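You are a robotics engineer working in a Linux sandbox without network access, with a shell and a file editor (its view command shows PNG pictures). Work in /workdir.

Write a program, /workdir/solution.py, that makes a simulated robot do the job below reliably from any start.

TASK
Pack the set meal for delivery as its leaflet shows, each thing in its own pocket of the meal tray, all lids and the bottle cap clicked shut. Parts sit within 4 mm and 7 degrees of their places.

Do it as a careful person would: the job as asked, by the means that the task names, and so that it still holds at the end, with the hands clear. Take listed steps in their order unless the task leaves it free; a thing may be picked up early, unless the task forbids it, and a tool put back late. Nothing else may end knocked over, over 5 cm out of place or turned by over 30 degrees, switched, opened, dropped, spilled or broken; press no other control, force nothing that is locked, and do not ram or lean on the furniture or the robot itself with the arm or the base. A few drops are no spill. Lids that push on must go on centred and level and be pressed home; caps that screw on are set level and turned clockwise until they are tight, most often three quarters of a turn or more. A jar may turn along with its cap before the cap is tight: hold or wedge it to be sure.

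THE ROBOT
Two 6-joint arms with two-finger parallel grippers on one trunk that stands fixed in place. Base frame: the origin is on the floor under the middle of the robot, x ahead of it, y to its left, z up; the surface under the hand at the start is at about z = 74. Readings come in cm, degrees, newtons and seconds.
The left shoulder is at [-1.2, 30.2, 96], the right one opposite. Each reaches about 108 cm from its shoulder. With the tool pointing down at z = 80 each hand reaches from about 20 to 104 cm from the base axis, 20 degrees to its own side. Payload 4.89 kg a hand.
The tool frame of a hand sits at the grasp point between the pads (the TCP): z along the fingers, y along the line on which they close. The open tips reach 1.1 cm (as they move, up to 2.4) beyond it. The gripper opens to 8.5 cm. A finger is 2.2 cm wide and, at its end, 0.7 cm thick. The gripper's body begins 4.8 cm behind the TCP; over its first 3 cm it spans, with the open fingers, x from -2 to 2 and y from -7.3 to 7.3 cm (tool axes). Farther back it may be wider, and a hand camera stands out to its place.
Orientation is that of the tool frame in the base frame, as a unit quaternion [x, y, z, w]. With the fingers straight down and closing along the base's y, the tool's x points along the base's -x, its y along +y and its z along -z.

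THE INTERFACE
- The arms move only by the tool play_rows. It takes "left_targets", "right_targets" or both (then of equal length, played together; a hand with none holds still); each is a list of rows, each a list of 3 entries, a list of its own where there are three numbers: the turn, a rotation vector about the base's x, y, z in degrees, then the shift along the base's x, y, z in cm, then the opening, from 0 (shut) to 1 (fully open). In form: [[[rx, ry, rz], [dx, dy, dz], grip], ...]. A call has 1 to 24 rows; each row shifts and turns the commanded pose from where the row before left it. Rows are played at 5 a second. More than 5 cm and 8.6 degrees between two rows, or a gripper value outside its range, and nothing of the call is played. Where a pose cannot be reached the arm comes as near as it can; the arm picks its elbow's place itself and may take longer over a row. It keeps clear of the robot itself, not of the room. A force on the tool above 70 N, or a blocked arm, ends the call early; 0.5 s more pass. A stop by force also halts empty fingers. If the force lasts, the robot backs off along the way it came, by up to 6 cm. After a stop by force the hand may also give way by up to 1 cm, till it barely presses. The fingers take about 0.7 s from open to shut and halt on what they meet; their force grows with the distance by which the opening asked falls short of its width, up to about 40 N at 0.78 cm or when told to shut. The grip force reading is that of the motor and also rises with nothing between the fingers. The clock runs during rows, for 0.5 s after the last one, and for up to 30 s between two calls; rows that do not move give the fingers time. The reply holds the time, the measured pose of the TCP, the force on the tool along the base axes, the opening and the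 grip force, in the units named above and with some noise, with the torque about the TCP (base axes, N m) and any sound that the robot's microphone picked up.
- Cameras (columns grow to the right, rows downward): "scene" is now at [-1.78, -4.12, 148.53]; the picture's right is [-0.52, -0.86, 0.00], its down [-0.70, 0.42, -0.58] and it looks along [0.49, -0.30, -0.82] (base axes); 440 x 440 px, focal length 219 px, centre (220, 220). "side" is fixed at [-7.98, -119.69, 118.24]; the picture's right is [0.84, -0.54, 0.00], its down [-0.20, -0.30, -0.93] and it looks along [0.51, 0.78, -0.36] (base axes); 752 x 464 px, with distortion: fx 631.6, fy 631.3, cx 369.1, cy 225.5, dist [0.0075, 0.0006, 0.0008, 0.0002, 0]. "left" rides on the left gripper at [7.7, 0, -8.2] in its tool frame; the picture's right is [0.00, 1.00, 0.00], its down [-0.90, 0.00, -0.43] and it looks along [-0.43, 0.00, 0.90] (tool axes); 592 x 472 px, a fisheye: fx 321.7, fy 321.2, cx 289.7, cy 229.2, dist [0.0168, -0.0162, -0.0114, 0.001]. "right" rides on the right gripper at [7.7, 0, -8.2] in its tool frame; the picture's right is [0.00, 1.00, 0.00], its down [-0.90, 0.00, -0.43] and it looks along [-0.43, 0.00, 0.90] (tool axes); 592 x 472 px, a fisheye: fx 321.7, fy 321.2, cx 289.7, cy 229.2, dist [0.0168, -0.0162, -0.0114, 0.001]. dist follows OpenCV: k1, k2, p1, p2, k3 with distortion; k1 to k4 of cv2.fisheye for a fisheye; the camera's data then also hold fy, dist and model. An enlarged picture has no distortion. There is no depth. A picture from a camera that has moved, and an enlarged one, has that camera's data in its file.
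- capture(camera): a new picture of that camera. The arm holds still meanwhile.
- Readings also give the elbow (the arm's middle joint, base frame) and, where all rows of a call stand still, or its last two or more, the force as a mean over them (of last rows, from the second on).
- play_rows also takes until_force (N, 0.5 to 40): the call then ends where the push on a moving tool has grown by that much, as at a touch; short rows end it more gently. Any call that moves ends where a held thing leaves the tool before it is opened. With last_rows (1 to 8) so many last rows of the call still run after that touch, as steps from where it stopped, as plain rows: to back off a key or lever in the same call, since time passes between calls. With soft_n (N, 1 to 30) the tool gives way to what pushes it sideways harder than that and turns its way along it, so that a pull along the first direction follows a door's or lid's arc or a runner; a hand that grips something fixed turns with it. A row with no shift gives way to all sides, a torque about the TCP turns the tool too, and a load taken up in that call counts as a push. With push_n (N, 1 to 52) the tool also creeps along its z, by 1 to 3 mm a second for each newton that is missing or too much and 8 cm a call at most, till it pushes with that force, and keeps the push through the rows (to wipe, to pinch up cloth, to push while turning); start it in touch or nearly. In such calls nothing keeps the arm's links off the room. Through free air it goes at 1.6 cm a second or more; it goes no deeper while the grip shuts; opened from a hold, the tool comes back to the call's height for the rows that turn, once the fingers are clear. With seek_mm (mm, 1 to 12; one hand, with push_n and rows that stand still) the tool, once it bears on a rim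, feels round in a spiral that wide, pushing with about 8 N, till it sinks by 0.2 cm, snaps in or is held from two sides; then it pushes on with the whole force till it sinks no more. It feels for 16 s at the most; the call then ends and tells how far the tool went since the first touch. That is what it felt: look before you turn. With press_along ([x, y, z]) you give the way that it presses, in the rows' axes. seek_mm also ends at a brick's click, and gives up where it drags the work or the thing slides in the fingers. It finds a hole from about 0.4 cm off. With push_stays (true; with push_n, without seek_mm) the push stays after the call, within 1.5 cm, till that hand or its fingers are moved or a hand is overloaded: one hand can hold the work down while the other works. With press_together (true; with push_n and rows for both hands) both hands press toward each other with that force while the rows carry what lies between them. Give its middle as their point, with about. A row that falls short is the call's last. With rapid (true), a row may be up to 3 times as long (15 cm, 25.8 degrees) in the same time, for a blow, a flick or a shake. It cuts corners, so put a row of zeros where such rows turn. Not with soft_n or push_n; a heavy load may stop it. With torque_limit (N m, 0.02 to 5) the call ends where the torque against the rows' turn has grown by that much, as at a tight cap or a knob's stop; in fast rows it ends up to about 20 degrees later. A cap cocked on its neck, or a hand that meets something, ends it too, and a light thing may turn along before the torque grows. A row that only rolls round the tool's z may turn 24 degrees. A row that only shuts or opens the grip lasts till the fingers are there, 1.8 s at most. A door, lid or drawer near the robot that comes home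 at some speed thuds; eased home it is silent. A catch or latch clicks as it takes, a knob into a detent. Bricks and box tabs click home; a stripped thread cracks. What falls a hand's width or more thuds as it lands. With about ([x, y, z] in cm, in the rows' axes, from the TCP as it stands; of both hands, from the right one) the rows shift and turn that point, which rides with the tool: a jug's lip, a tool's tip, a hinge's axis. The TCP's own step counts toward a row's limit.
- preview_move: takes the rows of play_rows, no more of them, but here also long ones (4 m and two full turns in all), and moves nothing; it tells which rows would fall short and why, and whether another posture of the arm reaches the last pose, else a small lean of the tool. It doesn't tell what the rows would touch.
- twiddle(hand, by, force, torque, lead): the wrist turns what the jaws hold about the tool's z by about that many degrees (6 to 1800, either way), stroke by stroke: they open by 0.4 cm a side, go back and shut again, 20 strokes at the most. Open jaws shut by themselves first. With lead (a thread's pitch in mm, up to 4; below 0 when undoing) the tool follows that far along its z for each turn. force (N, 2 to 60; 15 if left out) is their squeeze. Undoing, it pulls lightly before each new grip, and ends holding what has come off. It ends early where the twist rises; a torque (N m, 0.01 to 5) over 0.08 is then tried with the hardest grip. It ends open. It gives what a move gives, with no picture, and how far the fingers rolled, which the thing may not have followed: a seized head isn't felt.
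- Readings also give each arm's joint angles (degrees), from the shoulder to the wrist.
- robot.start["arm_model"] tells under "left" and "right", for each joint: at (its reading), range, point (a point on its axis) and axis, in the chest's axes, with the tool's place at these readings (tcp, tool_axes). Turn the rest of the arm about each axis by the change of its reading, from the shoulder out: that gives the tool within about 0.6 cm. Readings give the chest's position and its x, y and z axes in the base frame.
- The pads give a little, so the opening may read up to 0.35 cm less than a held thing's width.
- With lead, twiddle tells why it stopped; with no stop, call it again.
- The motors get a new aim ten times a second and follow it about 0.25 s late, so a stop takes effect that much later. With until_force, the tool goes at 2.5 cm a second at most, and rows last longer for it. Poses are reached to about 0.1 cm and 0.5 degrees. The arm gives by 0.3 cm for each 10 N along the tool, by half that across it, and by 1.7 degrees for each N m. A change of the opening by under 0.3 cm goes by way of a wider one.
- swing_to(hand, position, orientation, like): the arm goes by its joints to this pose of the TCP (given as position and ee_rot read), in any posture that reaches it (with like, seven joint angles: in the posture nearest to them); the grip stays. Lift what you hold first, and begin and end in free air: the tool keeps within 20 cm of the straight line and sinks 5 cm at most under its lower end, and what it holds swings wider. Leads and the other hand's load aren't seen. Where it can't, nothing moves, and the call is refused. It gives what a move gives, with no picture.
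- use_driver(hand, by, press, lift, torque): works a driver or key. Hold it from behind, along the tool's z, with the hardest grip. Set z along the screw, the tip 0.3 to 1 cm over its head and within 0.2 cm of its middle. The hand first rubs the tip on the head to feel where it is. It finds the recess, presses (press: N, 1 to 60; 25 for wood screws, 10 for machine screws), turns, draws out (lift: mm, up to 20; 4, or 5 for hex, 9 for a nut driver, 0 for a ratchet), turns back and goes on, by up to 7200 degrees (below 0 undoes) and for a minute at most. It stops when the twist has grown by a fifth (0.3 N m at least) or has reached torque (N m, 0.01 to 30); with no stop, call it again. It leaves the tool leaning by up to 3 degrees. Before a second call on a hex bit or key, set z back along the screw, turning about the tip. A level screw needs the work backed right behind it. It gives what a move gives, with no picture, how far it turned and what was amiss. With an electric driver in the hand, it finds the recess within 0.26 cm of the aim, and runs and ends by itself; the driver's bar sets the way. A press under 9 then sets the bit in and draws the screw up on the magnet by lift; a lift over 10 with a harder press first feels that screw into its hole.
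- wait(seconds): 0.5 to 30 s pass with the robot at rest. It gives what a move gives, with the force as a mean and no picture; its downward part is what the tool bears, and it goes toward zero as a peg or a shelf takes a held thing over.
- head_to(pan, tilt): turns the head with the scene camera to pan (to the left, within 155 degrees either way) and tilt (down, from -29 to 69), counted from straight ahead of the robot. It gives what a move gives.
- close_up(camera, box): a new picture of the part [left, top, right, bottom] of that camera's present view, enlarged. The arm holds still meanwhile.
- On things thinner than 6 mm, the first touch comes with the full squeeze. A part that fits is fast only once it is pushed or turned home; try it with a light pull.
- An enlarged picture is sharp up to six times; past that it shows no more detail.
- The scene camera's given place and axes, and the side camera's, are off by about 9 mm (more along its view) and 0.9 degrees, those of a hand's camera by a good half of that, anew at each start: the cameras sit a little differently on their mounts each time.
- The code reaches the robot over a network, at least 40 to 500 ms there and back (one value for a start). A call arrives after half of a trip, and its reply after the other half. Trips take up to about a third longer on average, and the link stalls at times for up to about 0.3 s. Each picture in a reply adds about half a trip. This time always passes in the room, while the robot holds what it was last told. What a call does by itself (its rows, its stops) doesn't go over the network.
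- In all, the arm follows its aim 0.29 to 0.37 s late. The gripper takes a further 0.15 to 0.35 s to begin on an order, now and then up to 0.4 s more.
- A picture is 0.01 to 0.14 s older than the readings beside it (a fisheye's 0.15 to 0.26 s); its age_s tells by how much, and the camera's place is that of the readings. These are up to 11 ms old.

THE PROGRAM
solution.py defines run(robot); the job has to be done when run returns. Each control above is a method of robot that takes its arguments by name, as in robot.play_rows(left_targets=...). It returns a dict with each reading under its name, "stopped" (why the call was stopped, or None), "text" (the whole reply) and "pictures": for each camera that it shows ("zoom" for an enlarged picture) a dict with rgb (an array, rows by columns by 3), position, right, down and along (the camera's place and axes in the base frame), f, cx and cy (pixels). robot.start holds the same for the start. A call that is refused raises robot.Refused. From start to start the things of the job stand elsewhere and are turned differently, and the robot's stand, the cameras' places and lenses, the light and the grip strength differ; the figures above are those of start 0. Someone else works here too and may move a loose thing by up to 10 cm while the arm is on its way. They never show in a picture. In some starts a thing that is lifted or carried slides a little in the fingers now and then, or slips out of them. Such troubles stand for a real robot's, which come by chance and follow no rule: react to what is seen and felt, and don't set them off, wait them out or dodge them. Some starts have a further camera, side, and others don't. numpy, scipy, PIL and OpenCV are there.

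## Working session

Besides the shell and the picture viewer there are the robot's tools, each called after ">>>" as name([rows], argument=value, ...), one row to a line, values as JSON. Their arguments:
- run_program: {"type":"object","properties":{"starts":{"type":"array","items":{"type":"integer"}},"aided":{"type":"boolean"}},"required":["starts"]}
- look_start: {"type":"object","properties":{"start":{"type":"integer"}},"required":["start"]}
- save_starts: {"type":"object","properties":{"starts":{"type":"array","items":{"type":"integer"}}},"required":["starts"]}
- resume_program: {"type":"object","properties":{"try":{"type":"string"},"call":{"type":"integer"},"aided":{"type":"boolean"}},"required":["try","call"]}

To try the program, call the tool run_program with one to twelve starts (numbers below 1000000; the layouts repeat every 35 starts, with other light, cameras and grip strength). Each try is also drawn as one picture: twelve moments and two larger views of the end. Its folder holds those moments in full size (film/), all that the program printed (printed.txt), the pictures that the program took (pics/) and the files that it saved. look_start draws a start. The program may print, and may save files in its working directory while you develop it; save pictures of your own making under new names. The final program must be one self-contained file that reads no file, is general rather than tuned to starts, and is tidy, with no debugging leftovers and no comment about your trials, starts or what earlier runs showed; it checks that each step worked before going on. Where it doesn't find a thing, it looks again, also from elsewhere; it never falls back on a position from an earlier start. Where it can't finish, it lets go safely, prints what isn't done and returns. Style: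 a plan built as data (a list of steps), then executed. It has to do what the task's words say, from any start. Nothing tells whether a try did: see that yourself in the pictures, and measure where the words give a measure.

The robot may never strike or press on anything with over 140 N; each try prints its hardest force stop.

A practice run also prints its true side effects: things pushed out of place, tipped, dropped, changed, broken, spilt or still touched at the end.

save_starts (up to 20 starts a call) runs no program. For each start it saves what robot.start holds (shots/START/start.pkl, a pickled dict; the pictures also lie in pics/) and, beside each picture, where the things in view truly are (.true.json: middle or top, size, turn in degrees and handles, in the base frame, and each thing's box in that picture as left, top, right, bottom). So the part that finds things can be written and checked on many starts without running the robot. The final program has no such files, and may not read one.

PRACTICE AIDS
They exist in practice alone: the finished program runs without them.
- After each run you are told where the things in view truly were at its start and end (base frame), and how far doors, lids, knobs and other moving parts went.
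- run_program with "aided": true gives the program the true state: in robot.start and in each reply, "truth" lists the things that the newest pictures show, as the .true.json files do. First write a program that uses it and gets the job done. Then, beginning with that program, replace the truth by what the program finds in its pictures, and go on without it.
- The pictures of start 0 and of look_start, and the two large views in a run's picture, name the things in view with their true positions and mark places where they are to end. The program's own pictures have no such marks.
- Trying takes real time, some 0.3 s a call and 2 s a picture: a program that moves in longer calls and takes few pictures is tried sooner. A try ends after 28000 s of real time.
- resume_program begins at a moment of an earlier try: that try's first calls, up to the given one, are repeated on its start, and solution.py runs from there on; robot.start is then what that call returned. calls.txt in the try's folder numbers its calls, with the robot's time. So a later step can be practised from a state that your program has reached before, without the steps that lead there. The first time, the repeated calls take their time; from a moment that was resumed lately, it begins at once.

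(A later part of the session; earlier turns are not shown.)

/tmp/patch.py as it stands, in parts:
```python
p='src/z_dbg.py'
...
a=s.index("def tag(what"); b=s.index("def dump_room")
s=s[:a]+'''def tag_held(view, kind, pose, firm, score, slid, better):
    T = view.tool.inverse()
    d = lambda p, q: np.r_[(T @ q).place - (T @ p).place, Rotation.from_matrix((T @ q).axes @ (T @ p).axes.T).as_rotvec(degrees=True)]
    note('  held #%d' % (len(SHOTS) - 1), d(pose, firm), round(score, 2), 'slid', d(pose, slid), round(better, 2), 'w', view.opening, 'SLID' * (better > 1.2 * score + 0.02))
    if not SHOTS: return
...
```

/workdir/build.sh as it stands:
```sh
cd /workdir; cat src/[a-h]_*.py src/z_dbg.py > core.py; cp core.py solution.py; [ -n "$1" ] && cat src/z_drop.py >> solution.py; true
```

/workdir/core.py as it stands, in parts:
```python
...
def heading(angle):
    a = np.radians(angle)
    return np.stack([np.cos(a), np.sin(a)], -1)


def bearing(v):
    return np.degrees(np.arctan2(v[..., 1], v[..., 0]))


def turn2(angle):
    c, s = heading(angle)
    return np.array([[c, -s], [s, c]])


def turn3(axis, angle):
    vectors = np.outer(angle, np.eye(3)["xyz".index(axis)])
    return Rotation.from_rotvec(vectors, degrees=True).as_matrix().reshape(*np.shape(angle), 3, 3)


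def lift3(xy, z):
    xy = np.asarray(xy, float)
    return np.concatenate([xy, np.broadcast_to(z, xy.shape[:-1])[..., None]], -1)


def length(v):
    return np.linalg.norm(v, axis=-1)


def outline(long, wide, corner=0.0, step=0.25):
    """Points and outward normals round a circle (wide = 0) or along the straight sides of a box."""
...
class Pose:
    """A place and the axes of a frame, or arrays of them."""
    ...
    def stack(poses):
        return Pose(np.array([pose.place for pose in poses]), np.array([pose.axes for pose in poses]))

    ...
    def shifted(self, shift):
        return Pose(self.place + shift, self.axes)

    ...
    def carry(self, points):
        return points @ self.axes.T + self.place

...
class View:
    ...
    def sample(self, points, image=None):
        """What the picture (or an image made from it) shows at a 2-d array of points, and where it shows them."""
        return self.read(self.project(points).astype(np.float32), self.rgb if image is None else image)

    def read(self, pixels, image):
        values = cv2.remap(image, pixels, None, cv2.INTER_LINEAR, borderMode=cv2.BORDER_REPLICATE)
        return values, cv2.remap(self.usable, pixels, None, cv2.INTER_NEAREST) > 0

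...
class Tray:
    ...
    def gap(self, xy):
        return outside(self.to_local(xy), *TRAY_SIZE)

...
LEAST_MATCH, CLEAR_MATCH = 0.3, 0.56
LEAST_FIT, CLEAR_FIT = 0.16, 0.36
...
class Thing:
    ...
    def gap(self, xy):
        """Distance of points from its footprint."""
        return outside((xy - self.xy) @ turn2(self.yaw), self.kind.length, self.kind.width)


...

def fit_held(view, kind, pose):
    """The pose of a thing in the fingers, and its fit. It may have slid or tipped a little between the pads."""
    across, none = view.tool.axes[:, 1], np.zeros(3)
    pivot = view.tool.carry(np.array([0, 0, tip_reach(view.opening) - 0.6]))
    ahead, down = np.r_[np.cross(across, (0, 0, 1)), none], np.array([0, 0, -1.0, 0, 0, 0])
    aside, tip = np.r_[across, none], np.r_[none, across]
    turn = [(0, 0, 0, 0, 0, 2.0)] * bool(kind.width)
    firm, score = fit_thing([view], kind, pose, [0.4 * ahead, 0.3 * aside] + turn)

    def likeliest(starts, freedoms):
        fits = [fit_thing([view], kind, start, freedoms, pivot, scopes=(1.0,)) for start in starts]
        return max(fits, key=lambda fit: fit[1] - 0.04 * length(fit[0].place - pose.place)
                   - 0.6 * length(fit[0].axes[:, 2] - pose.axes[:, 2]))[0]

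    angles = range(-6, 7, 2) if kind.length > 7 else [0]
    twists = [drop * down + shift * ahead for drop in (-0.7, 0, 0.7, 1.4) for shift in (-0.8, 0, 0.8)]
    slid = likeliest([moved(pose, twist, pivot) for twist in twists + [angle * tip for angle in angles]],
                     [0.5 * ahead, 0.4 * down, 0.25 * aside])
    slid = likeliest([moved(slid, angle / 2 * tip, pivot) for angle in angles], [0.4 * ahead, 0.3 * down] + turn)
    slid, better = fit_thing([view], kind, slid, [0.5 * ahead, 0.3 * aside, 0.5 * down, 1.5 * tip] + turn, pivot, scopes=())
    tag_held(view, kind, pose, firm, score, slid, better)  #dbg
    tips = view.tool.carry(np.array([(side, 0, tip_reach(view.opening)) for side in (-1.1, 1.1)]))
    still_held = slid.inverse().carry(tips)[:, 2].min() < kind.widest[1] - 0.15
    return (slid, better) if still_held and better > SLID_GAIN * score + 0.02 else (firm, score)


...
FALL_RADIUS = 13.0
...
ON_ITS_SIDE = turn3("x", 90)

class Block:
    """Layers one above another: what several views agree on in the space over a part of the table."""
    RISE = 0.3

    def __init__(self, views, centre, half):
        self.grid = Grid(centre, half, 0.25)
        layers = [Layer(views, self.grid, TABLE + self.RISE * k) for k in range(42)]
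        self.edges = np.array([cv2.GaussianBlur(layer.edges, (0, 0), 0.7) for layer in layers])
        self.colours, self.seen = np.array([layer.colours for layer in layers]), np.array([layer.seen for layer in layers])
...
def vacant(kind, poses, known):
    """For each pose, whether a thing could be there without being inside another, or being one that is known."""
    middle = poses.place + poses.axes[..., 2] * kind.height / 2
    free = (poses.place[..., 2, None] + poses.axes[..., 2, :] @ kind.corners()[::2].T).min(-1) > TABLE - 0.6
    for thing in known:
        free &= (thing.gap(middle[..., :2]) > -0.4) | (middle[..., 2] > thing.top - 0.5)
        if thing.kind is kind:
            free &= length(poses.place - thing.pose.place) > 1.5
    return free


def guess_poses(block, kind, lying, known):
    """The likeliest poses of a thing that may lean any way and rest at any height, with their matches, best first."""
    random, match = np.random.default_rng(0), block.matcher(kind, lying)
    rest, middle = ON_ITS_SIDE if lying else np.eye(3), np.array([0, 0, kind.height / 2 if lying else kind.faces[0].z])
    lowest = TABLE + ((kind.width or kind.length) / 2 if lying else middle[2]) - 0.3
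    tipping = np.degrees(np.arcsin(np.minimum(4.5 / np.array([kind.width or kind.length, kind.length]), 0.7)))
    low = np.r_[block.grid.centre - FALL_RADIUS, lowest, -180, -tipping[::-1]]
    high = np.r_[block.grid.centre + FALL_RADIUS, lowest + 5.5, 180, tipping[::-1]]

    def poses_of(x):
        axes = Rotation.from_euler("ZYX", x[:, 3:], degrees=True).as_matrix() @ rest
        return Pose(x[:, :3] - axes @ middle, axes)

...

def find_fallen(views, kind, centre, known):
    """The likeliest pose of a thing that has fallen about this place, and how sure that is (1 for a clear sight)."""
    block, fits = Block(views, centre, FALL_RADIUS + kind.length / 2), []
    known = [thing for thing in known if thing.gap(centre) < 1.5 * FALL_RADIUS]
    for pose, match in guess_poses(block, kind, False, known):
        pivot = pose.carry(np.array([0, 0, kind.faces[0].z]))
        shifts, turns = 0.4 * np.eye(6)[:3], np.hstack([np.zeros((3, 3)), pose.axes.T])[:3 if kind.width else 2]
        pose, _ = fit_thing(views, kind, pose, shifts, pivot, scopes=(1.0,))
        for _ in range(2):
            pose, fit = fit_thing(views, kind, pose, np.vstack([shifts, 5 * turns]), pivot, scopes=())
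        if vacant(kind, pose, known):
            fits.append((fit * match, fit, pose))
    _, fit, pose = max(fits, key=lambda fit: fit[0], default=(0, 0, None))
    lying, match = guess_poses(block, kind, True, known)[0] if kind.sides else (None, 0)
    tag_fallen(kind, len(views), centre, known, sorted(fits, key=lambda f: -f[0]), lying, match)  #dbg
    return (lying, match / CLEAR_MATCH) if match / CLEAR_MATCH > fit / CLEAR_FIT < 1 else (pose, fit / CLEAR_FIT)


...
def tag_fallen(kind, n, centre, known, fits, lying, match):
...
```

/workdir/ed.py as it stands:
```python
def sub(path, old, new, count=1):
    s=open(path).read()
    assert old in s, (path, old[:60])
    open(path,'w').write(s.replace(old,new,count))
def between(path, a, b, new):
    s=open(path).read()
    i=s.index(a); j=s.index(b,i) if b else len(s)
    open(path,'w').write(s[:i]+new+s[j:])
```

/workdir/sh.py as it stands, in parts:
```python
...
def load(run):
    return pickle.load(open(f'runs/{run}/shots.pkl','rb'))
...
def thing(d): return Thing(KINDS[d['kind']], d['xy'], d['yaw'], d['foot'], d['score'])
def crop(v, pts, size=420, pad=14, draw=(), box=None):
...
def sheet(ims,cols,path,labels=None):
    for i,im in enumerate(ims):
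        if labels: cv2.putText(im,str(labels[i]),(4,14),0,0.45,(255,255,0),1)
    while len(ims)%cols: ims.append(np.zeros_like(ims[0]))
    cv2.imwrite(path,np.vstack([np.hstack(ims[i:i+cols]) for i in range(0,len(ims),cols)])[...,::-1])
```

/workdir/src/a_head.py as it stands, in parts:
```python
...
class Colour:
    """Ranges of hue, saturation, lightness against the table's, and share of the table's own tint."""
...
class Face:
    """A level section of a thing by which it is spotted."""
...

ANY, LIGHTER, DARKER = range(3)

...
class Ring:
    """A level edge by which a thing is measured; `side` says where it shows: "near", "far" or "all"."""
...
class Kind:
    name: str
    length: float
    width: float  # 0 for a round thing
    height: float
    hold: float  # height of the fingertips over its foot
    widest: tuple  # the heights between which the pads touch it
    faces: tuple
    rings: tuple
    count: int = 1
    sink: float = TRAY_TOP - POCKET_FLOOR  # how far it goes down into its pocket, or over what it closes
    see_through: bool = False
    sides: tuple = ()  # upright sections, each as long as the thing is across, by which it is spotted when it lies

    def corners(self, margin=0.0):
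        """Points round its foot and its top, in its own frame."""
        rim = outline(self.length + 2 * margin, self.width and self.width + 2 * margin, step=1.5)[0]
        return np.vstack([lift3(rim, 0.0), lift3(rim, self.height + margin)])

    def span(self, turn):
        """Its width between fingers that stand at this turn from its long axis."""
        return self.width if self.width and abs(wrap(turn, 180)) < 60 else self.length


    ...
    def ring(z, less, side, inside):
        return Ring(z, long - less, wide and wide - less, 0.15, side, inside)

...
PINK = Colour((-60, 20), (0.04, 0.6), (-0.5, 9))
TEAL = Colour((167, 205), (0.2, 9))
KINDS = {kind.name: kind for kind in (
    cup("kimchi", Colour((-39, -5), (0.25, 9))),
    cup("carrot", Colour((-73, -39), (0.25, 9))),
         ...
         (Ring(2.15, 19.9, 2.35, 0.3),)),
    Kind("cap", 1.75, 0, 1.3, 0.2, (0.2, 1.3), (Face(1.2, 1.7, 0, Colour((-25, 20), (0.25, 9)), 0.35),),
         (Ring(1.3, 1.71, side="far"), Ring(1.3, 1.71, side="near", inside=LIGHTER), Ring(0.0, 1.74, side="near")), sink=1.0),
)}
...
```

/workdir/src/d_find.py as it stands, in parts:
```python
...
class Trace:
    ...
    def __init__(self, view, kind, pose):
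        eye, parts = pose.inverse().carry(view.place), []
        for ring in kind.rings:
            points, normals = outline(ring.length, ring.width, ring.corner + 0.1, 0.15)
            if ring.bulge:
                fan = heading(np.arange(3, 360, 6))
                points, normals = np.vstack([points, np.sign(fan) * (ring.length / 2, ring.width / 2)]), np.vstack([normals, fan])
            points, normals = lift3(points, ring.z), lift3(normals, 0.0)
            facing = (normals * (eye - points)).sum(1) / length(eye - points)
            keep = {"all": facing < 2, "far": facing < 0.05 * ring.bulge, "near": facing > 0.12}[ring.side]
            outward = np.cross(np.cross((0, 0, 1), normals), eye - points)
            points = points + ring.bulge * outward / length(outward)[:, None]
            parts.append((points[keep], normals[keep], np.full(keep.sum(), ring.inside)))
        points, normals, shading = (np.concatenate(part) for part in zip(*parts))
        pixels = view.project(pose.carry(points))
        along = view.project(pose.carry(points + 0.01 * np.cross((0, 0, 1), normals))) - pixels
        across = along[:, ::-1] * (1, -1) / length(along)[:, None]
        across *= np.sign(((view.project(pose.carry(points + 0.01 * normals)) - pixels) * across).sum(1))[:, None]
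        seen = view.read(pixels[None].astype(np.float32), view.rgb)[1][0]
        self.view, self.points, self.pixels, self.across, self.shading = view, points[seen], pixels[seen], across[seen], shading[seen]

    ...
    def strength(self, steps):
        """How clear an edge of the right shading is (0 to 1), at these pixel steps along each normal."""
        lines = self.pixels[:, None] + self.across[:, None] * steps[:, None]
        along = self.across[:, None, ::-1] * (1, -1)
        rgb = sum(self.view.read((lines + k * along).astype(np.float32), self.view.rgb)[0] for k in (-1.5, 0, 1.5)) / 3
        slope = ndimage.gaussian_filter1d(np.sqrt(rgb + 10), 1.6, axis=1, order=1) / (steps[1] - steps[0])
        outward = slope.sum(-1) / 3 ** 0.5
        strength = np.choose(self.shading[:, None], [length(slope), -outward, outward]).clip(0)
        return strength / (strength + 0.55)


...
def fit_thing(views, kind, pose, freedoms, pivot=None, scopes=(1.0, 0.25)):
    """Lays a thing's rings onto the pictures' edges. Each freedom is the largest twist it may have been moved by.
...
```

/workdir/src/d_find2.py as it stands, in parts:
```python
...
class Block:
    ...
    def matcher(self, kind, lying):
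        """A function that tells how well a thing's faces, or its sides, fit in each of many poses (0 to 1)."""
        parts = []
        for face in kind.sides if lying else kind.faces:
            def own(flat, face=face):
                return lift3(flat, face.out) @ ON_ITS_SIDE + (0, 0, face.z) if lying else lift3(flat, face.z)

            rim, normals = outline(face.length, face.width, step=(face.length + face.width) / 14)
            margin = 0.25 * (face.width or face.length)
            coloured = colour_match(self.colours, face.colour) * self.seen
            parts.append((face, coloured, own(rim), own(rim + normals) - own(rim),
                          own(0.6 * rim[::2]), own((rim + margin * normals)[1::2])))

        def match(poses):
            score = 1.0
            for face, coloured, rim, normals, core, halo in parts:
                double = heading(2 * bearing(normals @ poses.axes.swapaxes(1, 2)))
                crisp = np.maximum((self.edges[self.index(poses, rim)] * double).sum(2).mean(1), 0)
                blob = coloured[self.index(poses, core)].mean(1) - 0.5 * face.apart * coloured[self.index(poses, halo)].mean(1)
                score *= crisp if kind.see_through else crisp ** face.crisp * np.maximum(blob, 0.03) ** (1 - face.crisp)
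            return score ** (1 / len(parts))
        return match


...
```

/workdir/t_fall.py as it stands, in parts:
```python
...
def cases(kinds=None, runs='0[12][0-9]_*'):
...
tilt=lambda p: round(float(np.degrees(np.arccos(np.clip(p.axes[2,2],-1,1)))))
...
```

View /tmp/a.png

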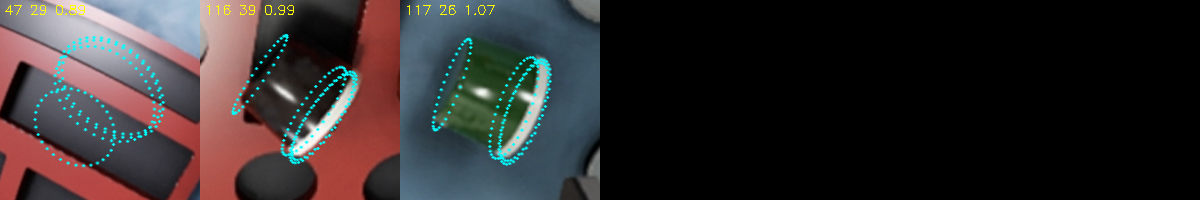

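View /tmp/a1.png

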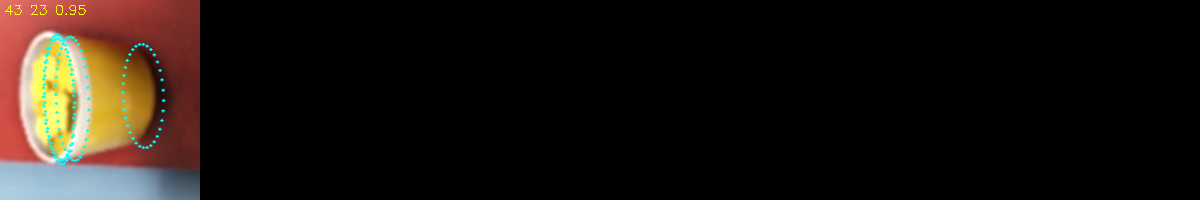

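```bash
cd /workdir && python - <<'E'
from ed import *
sub('src/a_head.py','ANY, LIGHTER, DARKER = range(3)','ANY, LIGHTER, DARKER = 0, 1, -1')
sub('src/d_find.py','''            keep = {"all": facing < 2, "far": facing < 0.05 * ring.bulge, "near": facing > 0.12}[ring.side]
''','''            above = eye[2] > ring.z
            keep = facing > 0.12 if ring.side == "near" else above & (facing < (0.05 * ring.bulge if ring.side == "far" else 1))
''')
sub('src/d_find.py','np.full(keep.sum(), ring.inside)))','np.full(keep.sum(), ring.inside if above else -ring.inside)))')
sub('src/d_find.py','''        strength = np.choose(self.shading[:, None], [length(slope), -outward, outward]).clip(0)''',
'''        strength = np.where(self.shading[:, None] == ANY, length(slope), -self.shading[:, None] * outward).clip(0)''')
E
sh build.sh; cat > t_fall2.py <<'E'
from t_fall import *
seen=set(); ims=[]; labels=[]
for run,i,kind,shots,centre,known,T in cases(sys.argv[1].split(',')):
    key=(run,kind.name,str(T and T[0]['centre']))
    if key in seen: continue
    seen.add(key); views=[mk(s) for s in shots]
    block=Block(views, centre, FALL_RADIUS + kind.length / 2); out=[]
    for pose,match in guess_poses(block,kind,True,known)[:5]:
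        pivot = pose.carry(np.array([0, 0, kind.faces[0].z])); p0=pose
        shifts, turns = 0.4 * np.eye(6)[:3], np.hstack([np.zeros((3, 3)), pose.axes.T])[:3 if kind.width else 2]
        pose, _ = fit_thing(views, kind, pose, 2*shifts, pivot, scopes=(1.0,))
        pose, _ = fit_thing(views, kind, pose, 12*turns, pivot, scopes=(1.0,))
        pose, _ = fit_thing(views, kind, pose, shifts, pivot, scopes=(1.0,))
        for _ in range(2):
            pose, fit = fit_thing(views, kind, pose, np.vstack([shifts, 5 * turns]), pivot, scopes=())
        out.append((fit,match,pose,p0))
    fit,match,pose,p0=max(out,key=lambda o:o[0]*o[1])
    M=lambda p:p.carry(np.array([0,0,kind.height/2]))
    print(run[:3],run[9:],i,kind.name,'fit %.2f match %.2f/%.2f'%(fit,match,out[0][1]),tilt(pose),tilt(out[0][3]),'|',T and ((np.array(T[0]['centre'])-M(pose)).round(1),(np.array(T[0]['centre'])-M(out[0][3])).round(1),T[0]['tilt']),flush=True)
E
(OPENBLAS_NUM_THREADS=1 python t_fall2.py kimchi,radish,carrot,spinach,beans,seaweed > /tmp/o1.txt 2>&1 &  OPENBLAS_NUM_THREADS=1 python t_fall2.py yoghurt,soy > /tmp/o2.txt 2>&1; wait); cat /tmp/o1.txt /tmp/o2.txt
```

```text
016 38 21 kimchi fit 0.28 match 0.52/0.55 132 60 | (array([ 0.3, -0.1, -1. ]), array([-10.1,  -1.5,  -0.2]), 0)
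016 42 35 beans fit 0.24 match 0.50/0.50 71 72 | (array([-7.9,  0.4,  0.8]), array([-8.3, -0. ,  0.7]), 0)
016 42 136 seaweed fit 0.42 match 0.59/0.59 96 94 | (array([0.3, 0.2, 0.4]), array([-0.1,  0.3,  0.2]), 90)
016 43 23 radish fit 0.22 match 0.52/0.53 57 67 | (array([-0.1, -0.1,  0.1]), array([ 0.2, -0.7, -0.3]), 54)
016 43 237 seaweed fit 0.48 match 0.70/0.70 63 69 | (array([-0. , -0.2, -0.3]), array([0. , 0.1, 0.4]), 68)
016 47 29 beans fit 0.08 match 0.50/0.50 57 60 | (array([ 3.7, 11.2, -5.4]), array([ 3.4, 10.8, -5.7]), 0)
020 78 23 radish fit 0.36 match 0.52/0.52 135 134 | (array([-0.3, -0.1, -1.1]), array([-0.4, -0.1, -1.4]), 0)
022 106 93 seaweed fit 0.37 match 0.41/0.43 137 46 | (array([ 0.5, -0.7, -0.4]), array([0.3, 0.2, 0.3]), 0)
022 107 37 carrot fit 0.32 match 0.53/0.56 131 115 | (array([ 0.1, -0.4, -0.9]), array([ 0. , -0. , -0.6]), 0)
022 107 126 seaweed fit 0.29 match 0.39/0.46 130 46 | (array([ 0.8, -0.2, -0.2]), array([-0.5, -0.5, -0.1]), 0)
022 114 118 seaweed fit 0.28 match 0.33/0.34 131 46 | (array([0.2, 0.3, 0.7]), array([-1.1,  0.3, -0.2]), 29)
022 114 228 seaweed fit 0.34 match 0.38/0.39 131 134 | (array([0.2, 0.2, 0.6]), array([ 0.1, -0.4, -0.3]), 0)
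022 116 39 beans fit 0.44 match 0.55/0.55 75 81 | (array([-0.1, -0.1,  0. ]), array([ 0.2,  0.2, -0.7]), 75)
022 117 26 spinach fit 0.40 match 0.60/0.60 85 85 | (array([-0. ,  0.1, -0. ]), array([ 0. ,  0.3, -0.8]), 84)
022 117 145 beans fit 0.15 match 0.49/0.51 105 60 | (array([0. , 7.4, 0.3]), array([10.3,  0.6, -1.6]), 19)
022 117 156 carrot fit 0.33 match 0.53/0.54 134 129 | (array([-0.3, -0.1, -1.1]), array([ 0.2, -0. , -1.1]), 0)
016 42 127 soy fit 0.25 match 0.49/0.49 115 120 | (array([-10.2,   6.1,  -2.1]), array([-10.4,   5.6,  -3.9]), 0)
016 43 194 soy fit 0.17 match 0.49/0.51 119 60 | (array([ -5.3, -17.8,  -2.4]), array([ -6.5, -18.1,  -1. ]), 89)
Traceback (most recent call last):
  File "/workdir/t_fall2.py", line 11, in <module>
    pose, _ = fit_thing(views, kind, pose, 2*shifts, pivot, scopes=(1.0,))
              ~~~~~~~~~^^^^^^^^^^^^^^^^^^^^^^^^^^^^^^^^^^^^^^^^^^^^^^^^^^^
  File "/workdir/core.py", line 839, in fit_thing
    traces = [trace for trace in (Trace(view, kind, guess) for view in views) if len(trace.pixels) > 12]
                                 ^^^^^^^^^^^^^^^^^^^^^^^^^^^^^^^^^^^^^^^^^^^^
  File "/workdir/core.py", line 839, in <genexpr>
    traces = [trace for trace in (Trace(view, kind, guess) for view in views) if len(trace.pixels) > 12]
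                                  ~~~~~^^^^^^^^^^^^^^^^^^^
  File "/workdir/core.py", line 799, in __init__
    seen = view.read(pixels[None].astype(np.float32), view.rgb)[1][0]
           ~~~~~~~~~^^^^^^^^^^^^^^^^^^^^^^^^^^^^^^^^^^^^^^^^^^^
  File "/workdir/core.py", line 450, in read
    values = cv2.remap(image, pixels, None, cv2.INTER_LINEAR, borderMode=cv2.BORDER_REPLICATE)
cv2.error: OpenCV(4.12.0) /io/opencv/modules/imgproc/src/imgwarp.cpp:1703: error: (-215:Assertion failed) !_map1.empty() in function 'remap'
```

```bash
cd /workdir && python - <<'E'
from ed import *
sub('src/d_find.py','''        seen = view.read(pixels[None].astype(np.float32), view.rgb)[1][0]
''','''        seen = ndimage.map_coordinates(view.usable, pixels.T[::-1], order=0) > 0
''')
E
sh build.sh; (OPENBLAS_NUM_THREADS=1 python t_fall2.py yoghurt > /tmp/o1.txt 2>&1 &  OPENBLAS_NUM_THREADS=1 python t_fall2.py soy > /tmp/o2.txt 2>&1; wait); cat /tmp/o1.txt /tmp/o2.txt
```

```text
020 76 70 yoghurt fit 0.29 match 0.35/0.35 119 120 | (array([-7.3, 15. , -3. ]), array([-10.4,  15.1,  -2.6]), 0)
022 106 81 yoghurt fit 0.27 match 0.21/0.21 71 87 | (array([-1.1, -1.8,  3.8]), array([-0.8, -1.5,  2.1]), 0)
022 107 114 yoghurt fit 0.20 match 0.28/0.30 65 60 | (array([10.7, 14.2, -2.9]), array([14. , 14.7, -2.6]), 0)
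022 110 199 yoghurt fit 0.25 match 0.44/0.47 124 59 | (array([-7.5, -0.4, -1.1]), array([-10.9,  -2.7,  -3.4]), 0)
022 114 106 yoghurt fit 0.27 match 0.36/0.40 62 58 | (array([-0.6, 12.9, -4.3]), array([-1.1, 13. , -3.4]), 0)
022 117 246 yoghurt fit 0.15 match 0.25/0.26 55 60 | (array([ 9.2, 13.9, -1.9]), array([ 9.1, 12.9, -3.1]), 0)
022 117 252 yoghurt fit 0.25 match 0.50/0.50 121 120 | (array([ 5.9, 11.7, -3.1]), array([ 6.8, 10.7, -3.4]), 0)
016 42 127 soy fit 0.25 match 0.49/0.49 115 120 | (array([-10.2,   6.1,  -2.1]), array([-10.4,   5.6,  -3.9]), 0)
016 43 194 soy fit 0.17 match 0.49/0.51 119 60 | (array([ -5.3, -17.8,  -2.4]), array([ -6.5, -18.1,  -1. ]), 89)
022 110 208 soy fit 0.23 match 0.34/0.34 44 46 | (array([-0.1, -0.4, -0.1]), array([ 0. , -1. , -1.1]), 0)
022 116 206 soy fit 0.18 match 0.44/0.49 128 121 | (array([-13.7,  -8.6,  -4.5]), array([-14.7,  -7.1,  -3.8]), 0)
```

```bash
cd /workdir && cat > t_hol.py <<'E'
import glob; from sh import *
def hollow(view,pose):
    pts=lift3(np.array([outline(d,0,step=9)[0] for d in (0.5,1.45)]),1.3)
    rgb,seen=view.sample(pose.carry(pts))
    red=rgb[...,0]-rgb[...,1]
    return np.median(red[0])/np.median(red[1]), np.median(rgb[0,:,0])/np.median(rgb[1,:,0])
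out=[]
for f in sorted(glob.glob('runs/0[12][0-9]_*/shots.pkl')):
    run=f.split('/')[1]
    try: d=load(run); d['shots']
    except Exception: continue
    r=[]
    for i,s in enumerate(d['shots']):
        for t in s['tags']:
            if t[0]=='pick' and t[1]['kind']=='cap' and t[2]['score']>0.3:
                r.append('%.2f/%.2f'%hollow(mk(s),thing(t[2]).pose))
    if r: print(run,*r[:6],end=' | ')
E
OPENBLAS_NUM_THREADS=1 python t_hol.py
```

```text
012_start1 1.12/1.09 | 012_start13 1.13/1.06 | 014_start11 1.02/1.03 | 014_start16 1.07/1.03 | 014_start19 1.02/1.02 | 014_start4 1.03/1.02 | 015_start0 1.05/1.02 | 015_start1 1.07/1.06 | 015_start16 1.06/1.01 | 015_start17 1.06/1.02 | 015_start2 1.05/1.04 | 015_start9 1.04/1.04 | 016_start38 1.03/1.01 | 016_start40 1.02/0.99 | 016_start41 1.05/1.03 | 016_start42 1.03/1.02 | 016_start47 1.03/1.02 0.37/0.29 0.33/0.30 0.32/0.26 0.34/0.28 0.29/0.24 | 018_start10 1.07/1.04 | 018_start13 0.98/1.01 | 018_start14 1.02/1.01 | 018_start15 1.02/1.03 | 018_start18 1.04/1.03 | 018_start19 1.01/1.01 | 020_start115 1.03/1.04 | 020_start73 1.03/1.00 | 020_start74 1.07/1.04 | 020_start76 1.05/1.03 | 020_start77 1.03/1.03 | 020_start78 1.01/0.99 | 022_start106 1.08/1.06 1.00/0.99 1.02/1.01 0.99/0.98 1.00/0.99 | 022_start107 1.04/1.04 0.44/0.39 0.41/0.35 0.33/0.27 0.40/0.34 0.46/0.39 | 022_start110 1.01/0.98 1.02/1.01 | 022_start114 1.05/1.04 | 022_start116 1.04/1.03 | 022_start117 1.04/1.02 1.03/1.01 | 
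```

```bash
cd /workdir && python - <<'E'
from ed import *
import re,glob
sub('src/a_head.py','''    def corners(self, margin=0.0):''','''    hollow: bool = False  # open at its foot, which shows as a dark middle when it stands on its head

    @property
    def narrow(self):
        return self.width or self.length

    @property
    def middle(self):
        return np.array([0, 0, self.height / 2])

    def corners(self, margin=0.0):''')
sub('src/a_head.py','''when it lies

    hollow''','''when it lies
    hollow''')
sub('src/a_head.py','''TEAL = Colour((167, 205), (0.2, 9))
''','''TEAL = Colour((167, 205), (0.2, 9))
RED = Colour((-25, 20), (0.25, 9))
''')
sub('src/a_head.py','''(Face(1.2, 1.7, 0, Colour((-25, 20), (0.25, 9)), 0.35),),
         (Ring(1.3, 1.71, side="far"), Ring(1.3, 1.71, side="near", inside=LIGHTER), Ring(0.0, 1.74, side="near")), sink=1.0),''',
'''(Face(1.2, 1.7, 0, RED, 0.35),),
         (Ring(1.3, 1.71, side="far"), Ring(1.3, 1.71, side="near", inside=LIGHTER), Ring(0.0, 1.74, side="near")),
         sink=1.0, sides=(Face(0.65, 1.75, 1.3, RED),), hollow=True),''')
for f in glob.glob('src/[b-h]_*.py'):
    s=open(f).read(); s=s.replace('(kind.width or kind.length)','kind.narrow').replace('kind.width or kind.length','kind.narrow'); open(f,'w').write(s)
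sub('src/d_find.py','''def fit_held(view''','''def is_upside_down(views, kind, pose):
    """Whether a hollow thing, believed to be in this pose, shows its dark inside where its top should be."""
    circles = lift3(np.multiply.outer((0.14, 0.41), kind.length * heading(np.arange(0, 360, 15))), kind.height)
    shades = [np.median(view.sample(pose.carry(circles))[0][..., 0], 1) for view in views]
    return kind.hollow and pose.axes[2, 2] > 0.8 and np.median([middle / (rim + 1) for middle, rim in shades]) < 0.65


def fit_held(view''')
between('src/d_find2.py','def find_fallen',None,'''def polish(views, kind, pose):
    """Lays a thing's rings onto the edges in all views, letting it shift and lean any way; returns its pose and its fit."""
    pivot = pose.carry(np.array([0, 0, kind.faces[0].z]))
    shifts, turns = 0.4 * np.eye(6)[:3], np.hstack([np.zeros((3, 3)), pose.axes.T])[:3 if kind.width else 2]
    for freedoms in (shifts,) if pose.axes[2, 2] > 0.8 else (2 * shifts, 12 * turns, shifts):
        pose, _ = fit_thing(views, kind, pose, freedoms, pivot, scopes=(1.0,))
    for _ in range(2):
        pose, fit = fit_thing(views, kind, pose, np.vstack([shifts, 5 * turns]), pivot, scopes=())
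    return pose, fit


def find_fallen(views, kind, centre, known):
    """The likeliest pose of a thing that has fallen about this place, and how sure that is (1 for a clear sight)."""
    block, slender = Block(views, centre, FALL_RADIUS + kind.length / 2), kind.height > kind.narrow
    known = [thing for thing in known if thing.gap(centre) < 1.5 * FALL_RADIUS]
    lying, fits = guess_poses(block, kind, True, known)[:5] if kind.sides else [], []
    for guess, match in guess_poses(block, kind, False, known) + ([] if slender else lying):
        pose, fit = polish(views, kind, guess)
        if vacant(kind, pose, known):
            fits.append((fit * match, fit, pose))
    _, fit, pose = max(fits, key=lambda fit: fit[0], default=(0, 0, None))
    tag_fallen(kind, len(views), centre, known, sorted(fits, key=lambda f: -f[0]), *(lying[0] if lying else (None, 0)))  #dbg
    if slender and fit / CLEAR_FIT < min(lying[0][1] / CLEAR_MATCH, 1):
        return lying[0][0], lying[0][1] / CLEAR_MATCH
    if pose and is_upside_down(views, kind, pose):
        pose = turned_about(kind.middle, pose, turn3("x", 180))
    return pose, fit / CLEAR_FIT
''')
sub('src/d_find2.py','''np.array([kind.narrow, kind.length]), 0.7)))''','''np.array([kind.narrow, kind.length]), 0.83 if kind.see_through else 0.7)))''')
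sub('src/d_find2.py','''class Block:''','''def turned_about(point, pose, turn):
    """The pose after a turn about a point, both given in its own frame."""
    return pose @ Pose(point - turn @ point, turn)


class Block:''')
sub('src/d_find2.py','''rest, middle = ON_ITS_SIDE if lying else np.eye(3), np.array([0, 0, kind.height / 2 if lying else kind.faces[0].z])''',
'''rest, middle = (ON_ITS_SIDE, kind.middle) if lying else (np.eye(3), np.array([0, 0, kind.faces[0].z]))''')
sub('src/d_find2.py','''    middle = poses.place + poses.axes[..., 2] * kind.height / 2''','''    middle = poses.place + poses.axes @ kind.middle''')
E
sh build.sh; python lint.py; grep -n "narrow" core.py | cut -c1-150; (OPENBLAS_NUM_THREADS=1 timeout 560 python t_fall.py "kimchi,radish,carrot,spinach,beans,cap" '0[12][0-9]_*' 1 > /tmp/o1.txt 2>&1 &  OPENBLAS_NUM_THREADS=1 timeout 560 python t_fall.py "cup lid" > /tmp/o2.txt 2>&1; wait); cat /tmp/o1.txt /tmp/o2.txt
```

```text
undefined set()
unused []
105:    def narrow(self):
742:        narrow = face.width or face.length
748:            core, halo = edge < -0.15 * narrow, (edge > min(0.5, 0.2 * narrow)) & (edge < min(1.5, 0.6 * narrow))
995:    lowest = TABLE + (kind.narrow / 2 if lying else middle[2]) - 0.3
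996:    tipping = np.degrees(np.arcsin(np.minimum(4.5 / np.array([kind.narrow, kind.length]), 0.83 if kind.see_through else 0.7)))
1038:    block, slender = Block(views, centre, FALL_RADIUS + kind.length / 2), kind.height > kind.narrow
1329:        match = ndimage.gaussian_filter(match, 0.25 * kind.narrow / grid.cell)
1477:        spot = thing.xy + along * kind.length * heading(thing.yaw) + 0.2 * kind.narrow * heading(yaw)
1519:    spots = spots[room.distance(lift3(spots, TABLE + 0.5)) > kind.narrow / 2 + 2.5]
1833:        wide = kind.narrow
016 38 21 kimchi sure 1.26 [ 61.2 -35.5  77.4] 2 lying 0.55 | (array([0.2, 0.1, 0.1]), 0)
016 38 93 cap sure 1.16 [ 34.2 -68.2  74.8] 82 lying 0.65 | []
016 42 35 beans sure 1.31 [68.  -6.6 77.5] 2 lying 0.50 | (array([-0. ,  0.1,  0. ]), 0)
016 43 23 radish sure 0.72 [ 54.6 -39.1  77.1] 49 lying 0.53 | (array([ 0.1, -0. ,  0.1]), 54)
016 47 29 beans sure 0.23 [ 39.5 -29.7  81.3] 57 lying 0.50 | (array([ 3.7, 11.2, -5.4]), 0)
016 47 112 cap sure 1.00 [ 41.8 -57.8  74.3] 17 lying 0.62 | []
016 47 124 cap sure 1.11 [ 42.  -57.3  74.7] 176 lying 0.62 | []
016 47 134 cap sure 1.12 [ 41.3 -58.   74.7] 179 lying 0.62 | []
016 47 144 cap sure 0.67 [ 41.7 -57.6  74.4] 161 lying 0.62 | []
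016 47 156 cap sure 0.85 [ 49.9 -46.5  78. ] 129 lying 0.63 | []
016 47 195 cap sure 0.97 [ 50.4 -46.9  77.9] 112 lying 0.61 | []
016 47 223 cap sure 0.92 [ 43.6 -57.7  74.6] 171 lying 0.61 | []
016 47 237 cap sure 0.92 [ 41.3 -57.8  74.8] 179 lying 0.61 | []
016 47 247 cap sure 0.91 [ 41.5 -57.9  74.7] 179 lying 0.61 | []
020 78 23 radish sure 1.65 [ 43.3 -37.7  77.5] 0 lying 0.52 | (array([-0.1,  0. , -0. ]), 0)
022 106 108 cap sure 1.69 [ 57.7 -10.7  74.8] 2 lying 0.62 | []
022 106 114 cap sure 1.67 [ 57.7 -10.7  74.8] 3 lying 0.63 | []
022 106 120 cap sure 1.74 [ 57.7 -10.7  74.8] 2 lying 0.62 | []
022 106 126 cap sure 1.69 [ 57.7 -10.7  74.8] 2 lying 0.62 | []
022 107 37 carrot sure 1.49 [58.9 18.4 75.9] 0 lying 0.56 | (array([-0. , -0.1,  0. ]), 0)
022 107 135 cap sure 0.77 [ 67.8 -19.3  74.7] 153 lying 0.62 | []
022 107 151 cap sure 1.46 [ 65.8 -21.5  74.8] 179 lying 0.61 | []
022 107 161 cap sure 1.44 [ 65.9 -21.4  74.8] 179 lying 0.62 | []
022 107 167 cap sure 1.49 [ 56.2 -24.   74.8] 177 lying 0.63 | []
022 107 177 cap sure 1.58 [ 65.9 -21.5  74.8] 179 lying 0.62 | []
022 107 184 cap sure 1.37 [ 65.7 -21.7  74.7] 179 lying 0.62 | []
022 107 194 cap sure 1.47 [ 67.9 -21.4  74.8] 179 lying 0.62 | []
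022 107 204 cap sure 1.39 [ 67.9 -21.5  74.8] 179 lying 0.63 | []
022 107 211 cap sure 1.56 [ 65.9 -21.6  74.7] 180 lying 0.62 | []
022 107 243 cap sure 1.53 [ 67.9 -21.5  74.8] 179 lying 0.62 | []
022 107 255 cap sure 1.57 [ 67.9 -21.5  74.8] 179 lying 0.62 | []
022 107 262 cap sure 1.55 [ 64.3 -20.7  74.8] 179 lying 0.61 | []
016 38 50 cup lid sure 1.28 [ 54.7 -46.1  77.8] 41 lying 0.00 | []
016 40 47 cup lid sure 1.03 [ 66.3 -20.1  74.4] 3 lying 0.00 | (array([0.1, 0.1, 0.1]), 0)
016 41 47 cup lid sure 0.50 [ 56.4 -33.1  79.3] 33 lying 0.00 | []
016 42 49 cup lid sure 1.02 [64.7 21.9 75.1] 16 lying 0.00 | []
016 42 60 cup lid sure 1.23 [61.4 13.6 76.9] 48 lying 0.00 | []
016 43 68 cup lid sure 0.81 [ 60.7 -59.3  77.3] 10 lying 0.00 | []
016 43 74 cup lid sure 0.58 [ 60.5 -59.   76.9] 23 lying 0.00 | []
016 43 80 cup lid sure 0.66 [ 60.4 -59.   77. ] 23 lying 0.00 | []
016 43 86 cup lid sure 0.58 [ 60.4 -58.9  76.9] 24 lying 0.00 | []
016 43 92 cup lid sure 0.65 [ 60.5 -59.   77. ] 22 lying 0.00 | []
016 47 56 cup lid sure 0.44 [ 56.7 -42.1  79.4] 49 lying 0.00 | (array([ 0.6, 18.6, -2.7]), 60)
022 106 57 cup lid sure 1.14 [64.1 27.7 74.4] 2 lying 0.00 | (array([-0. ,  0. ,  0.1]), 0)
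022 107 49 cup lid sure 0.94 [72.4 18.4 74.3] 4 lying 0.00 | (array([ 0. , -0.1,  0.2]), 0)
022 107 64 cup lid sure 1.01 [68.8 24.  74.3] 5 lying 0.00 | []
022 107 73 cup lid sure 1.05 [ 82.2 -11.5  78.2] 25 lying 0.00 | (array([-0. , -0.1,  0. ]), 27)
022 110 46 cup lid sure 1.01 [ 68.5 -52.9  74.4] 4 lying 0.00 | (array([-0. ,  0.1,  0.1]), 0)
022 110 55 cup lid sure 0.55 [ 54.2 -65.4  77.8] 38 lying 0.00 | (array([11.1,  0.7, -1.2]), 53)
022 110 73 cup lid sure 0.50 [ 60.7 -50.6  80. ] 46 lying 0.00 | []
022 110 78 cup lid sure 0.56 [ 60.7 -65.1  78.3] 21 lying 0.00 | []
022 110 83 cup lid sure 0.48 [ 45.8 -57.5  75.2] 26 lying 0.00 | []
022 110 88 cup lid sure 0.41 [ 80.1 -63.8  76.9] 60 lying 0.00 | []
022 114 48 cup lid sure 1.06 [74.3 33.3 74.4] 3 lying 0.00 | []
022 116 92 cup lid sure 0.98 [62.5  4.6 76. ] 3 lying 0.00 | (array([-0. , -0.1,  0.1]), 0)
```

```bash
cd /workdir && cat > t_c3.py <<'E'
import sys; from sh import *
ims=[]
for run,last,c,r in eval(sys.argv[1]):
    d=load(run)
    for s in d['shots'][last-4:last+1]:
        v=mk(s); pts=np.array(c)+r*np.vstack([np.eye(3),-np.eye(3)])
        ims.append(crop(v,pts,240,4))
sheet(ims,5,'/tmp/a.png')
E
OPENBLAS_NUM_THREADS=1 python t_c3.py "(('022_start110',55,(65.3,-64.7,76.6),4.5),('016_start47',56,(57.3,-23.5,76.7),4.5),('016_start38',93,(34.2,-68.2,74.8),1.6),('016_start47',112,(41.8,-57.8,74.6),1.6),('016_start43',74,(60.5,-59,77),4.5))"
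```

```text
(no output)
```

View /tmp/a.png

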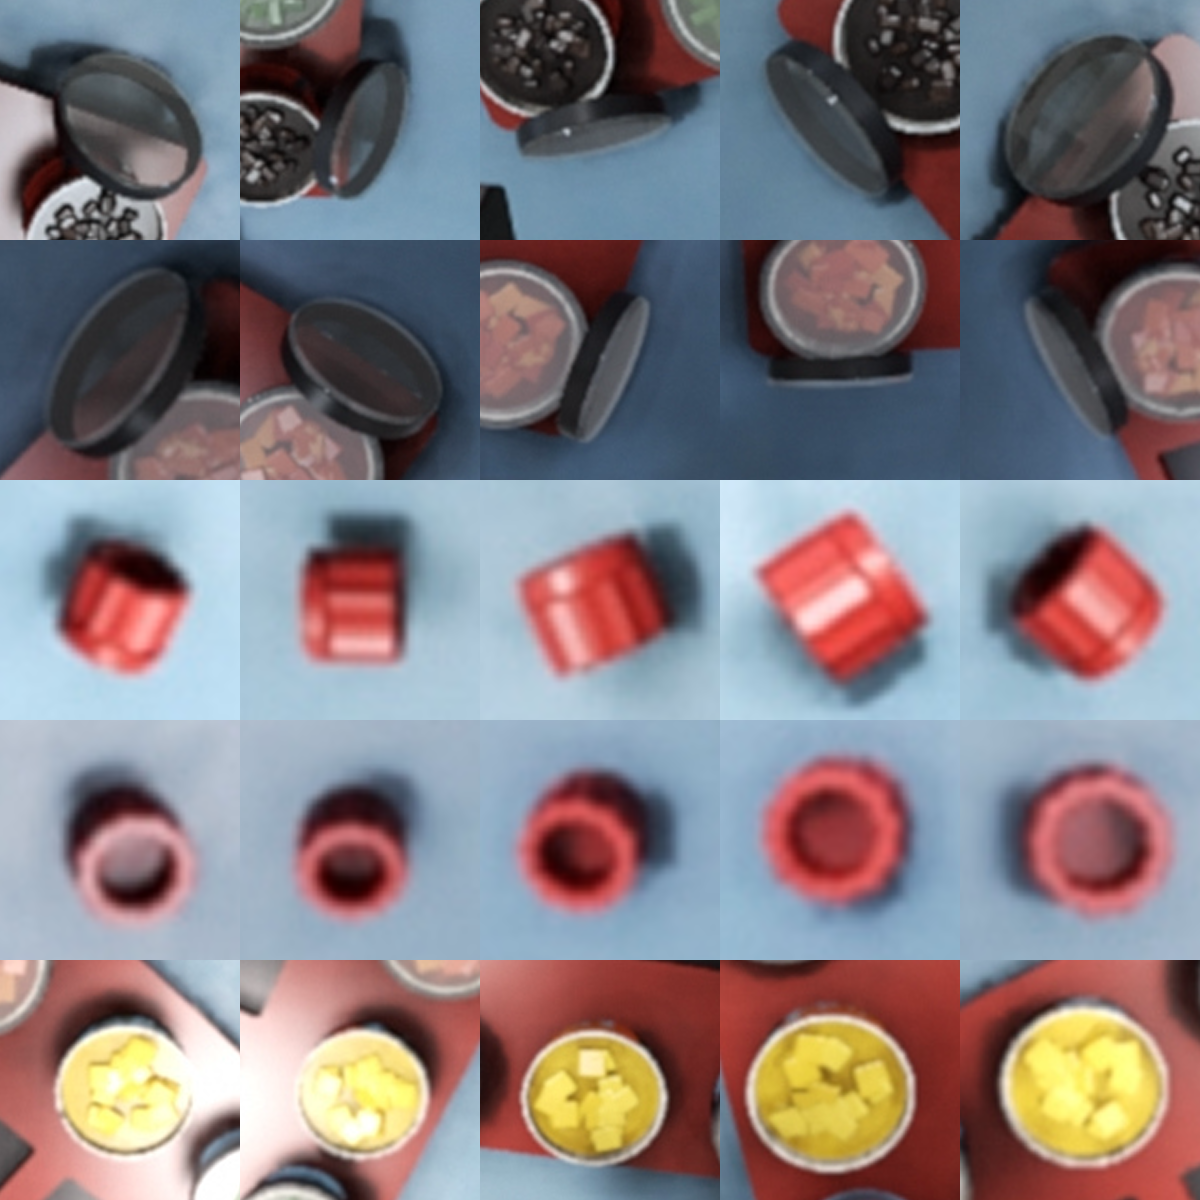

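```bash
cd /workdir && python - <<'E'
from ed import *
sub('src/d_find2.py','''            parts.append((face, coloured, own(rim), own(rim + normals) - own(rim),''','''            parts.append((face, coloured, own(rim), own(rim + normals @ turn2(90)) - own(rim),''')
sub('src/d_find2.py','''            for face, coloured, rim, normals, core, halo in parts:
                double = heading(2 * bearing(normals @ poses.axes.swapaxes(1, 2)))''','''            for face, coloured, rim, tangents, core, halo in parts:
                double = -heading(2 * bearing(tangents @ poses.axes.swapaxes(1, 2)))''')
E
sh build.sh; cat > t_lid2.py <<'E'
from t_fall import *
for run,i,kind,shots,centre,known,T in cases(['cup lid'],'0[12][26]_start*[07]'):
    if (run,i) not in (('022_start110',55),('016_start47',56),('022_start110',78)): continue
    views=[mk(s) for s in shots]; c=np.array(T[0]['centre'])
    block=Block(views,centre,FALL_RADIUS+kind.length/2); m=block.matcher(kind,False)
    fits=[]
    for yaw in range(0,360,20):
        A=turn3('z',yaw)@turn3('y',T[0]['tilt']); p=Pose(c-A@kind.middle,A)
        q,f=polish(views,kind,p); fits.append((f,yaw,q,p))
    f,yaw,q,p=max(fits,key=lambda f:f[0])
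    print(run,i,'true fit %.2f'%f,yaw,tilt(q),q.carry(kind.middle)-c,'match',m(Pose.stack([q,q.shifted(-0.5*q.axes[:,2]),q.shifted(-q.axes[:,2])])),'vacant',vacant(kind,q,known))
    print([(round(float(s),2),round(float(length(g.carry(kind.middle)-c)),1),tilt(g)) for g,s in guess_poses(block,kind,False,known)])
E
OPENBLAS_NUM_THREADS=1 python t_lid2.py
```

```text
016_start47 56 true fit 0.42 100 60 [ 0.07 -0.11 -0.06] match [0.32 0.26 0.28] vacant True
[(0.57, 4.7, 29), (0.54, 11.5, 34), (0.51, 18.7, 48), (0.49, 13.3, 67), (0.44, 14.7, 68), (0.43, 11.7, 67), (0.43, 15.3, 63), (0.42, 12.6, 58), (0.41, 11.7, 53), (0.41, 17.3, 40), (0.41, 12.4, 68), (0.4, 11.3, 15)]
022_start110 55 true fit 0.38 0 55 [-0.05 -0.04 -0.08] match [0.41 0.29 0.19] vacant True
[(0.63, 15.0, 29), (0.59, 11.7, 16), (0.55, 4.3, 15), (0.53, 11.3, 28), (0.5, 11.1, 29), (0.49, 8.2, 12), (0.47, 0.2, 52), (0.46, 21.0, 65), (0.45, 4.4, 47), (0.43, 13.2, 14), (0.36, 13.0, 33), (0.34, 23.7, 56)]Traceback (most recent call last):
  File "/workdir/t_lid2.py", line 4, in <module>
    views=[mk(s) for s in shots]; c=np.array(T[0]['centre'])
                                             ~^^^
IndexError: list index out of range
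```

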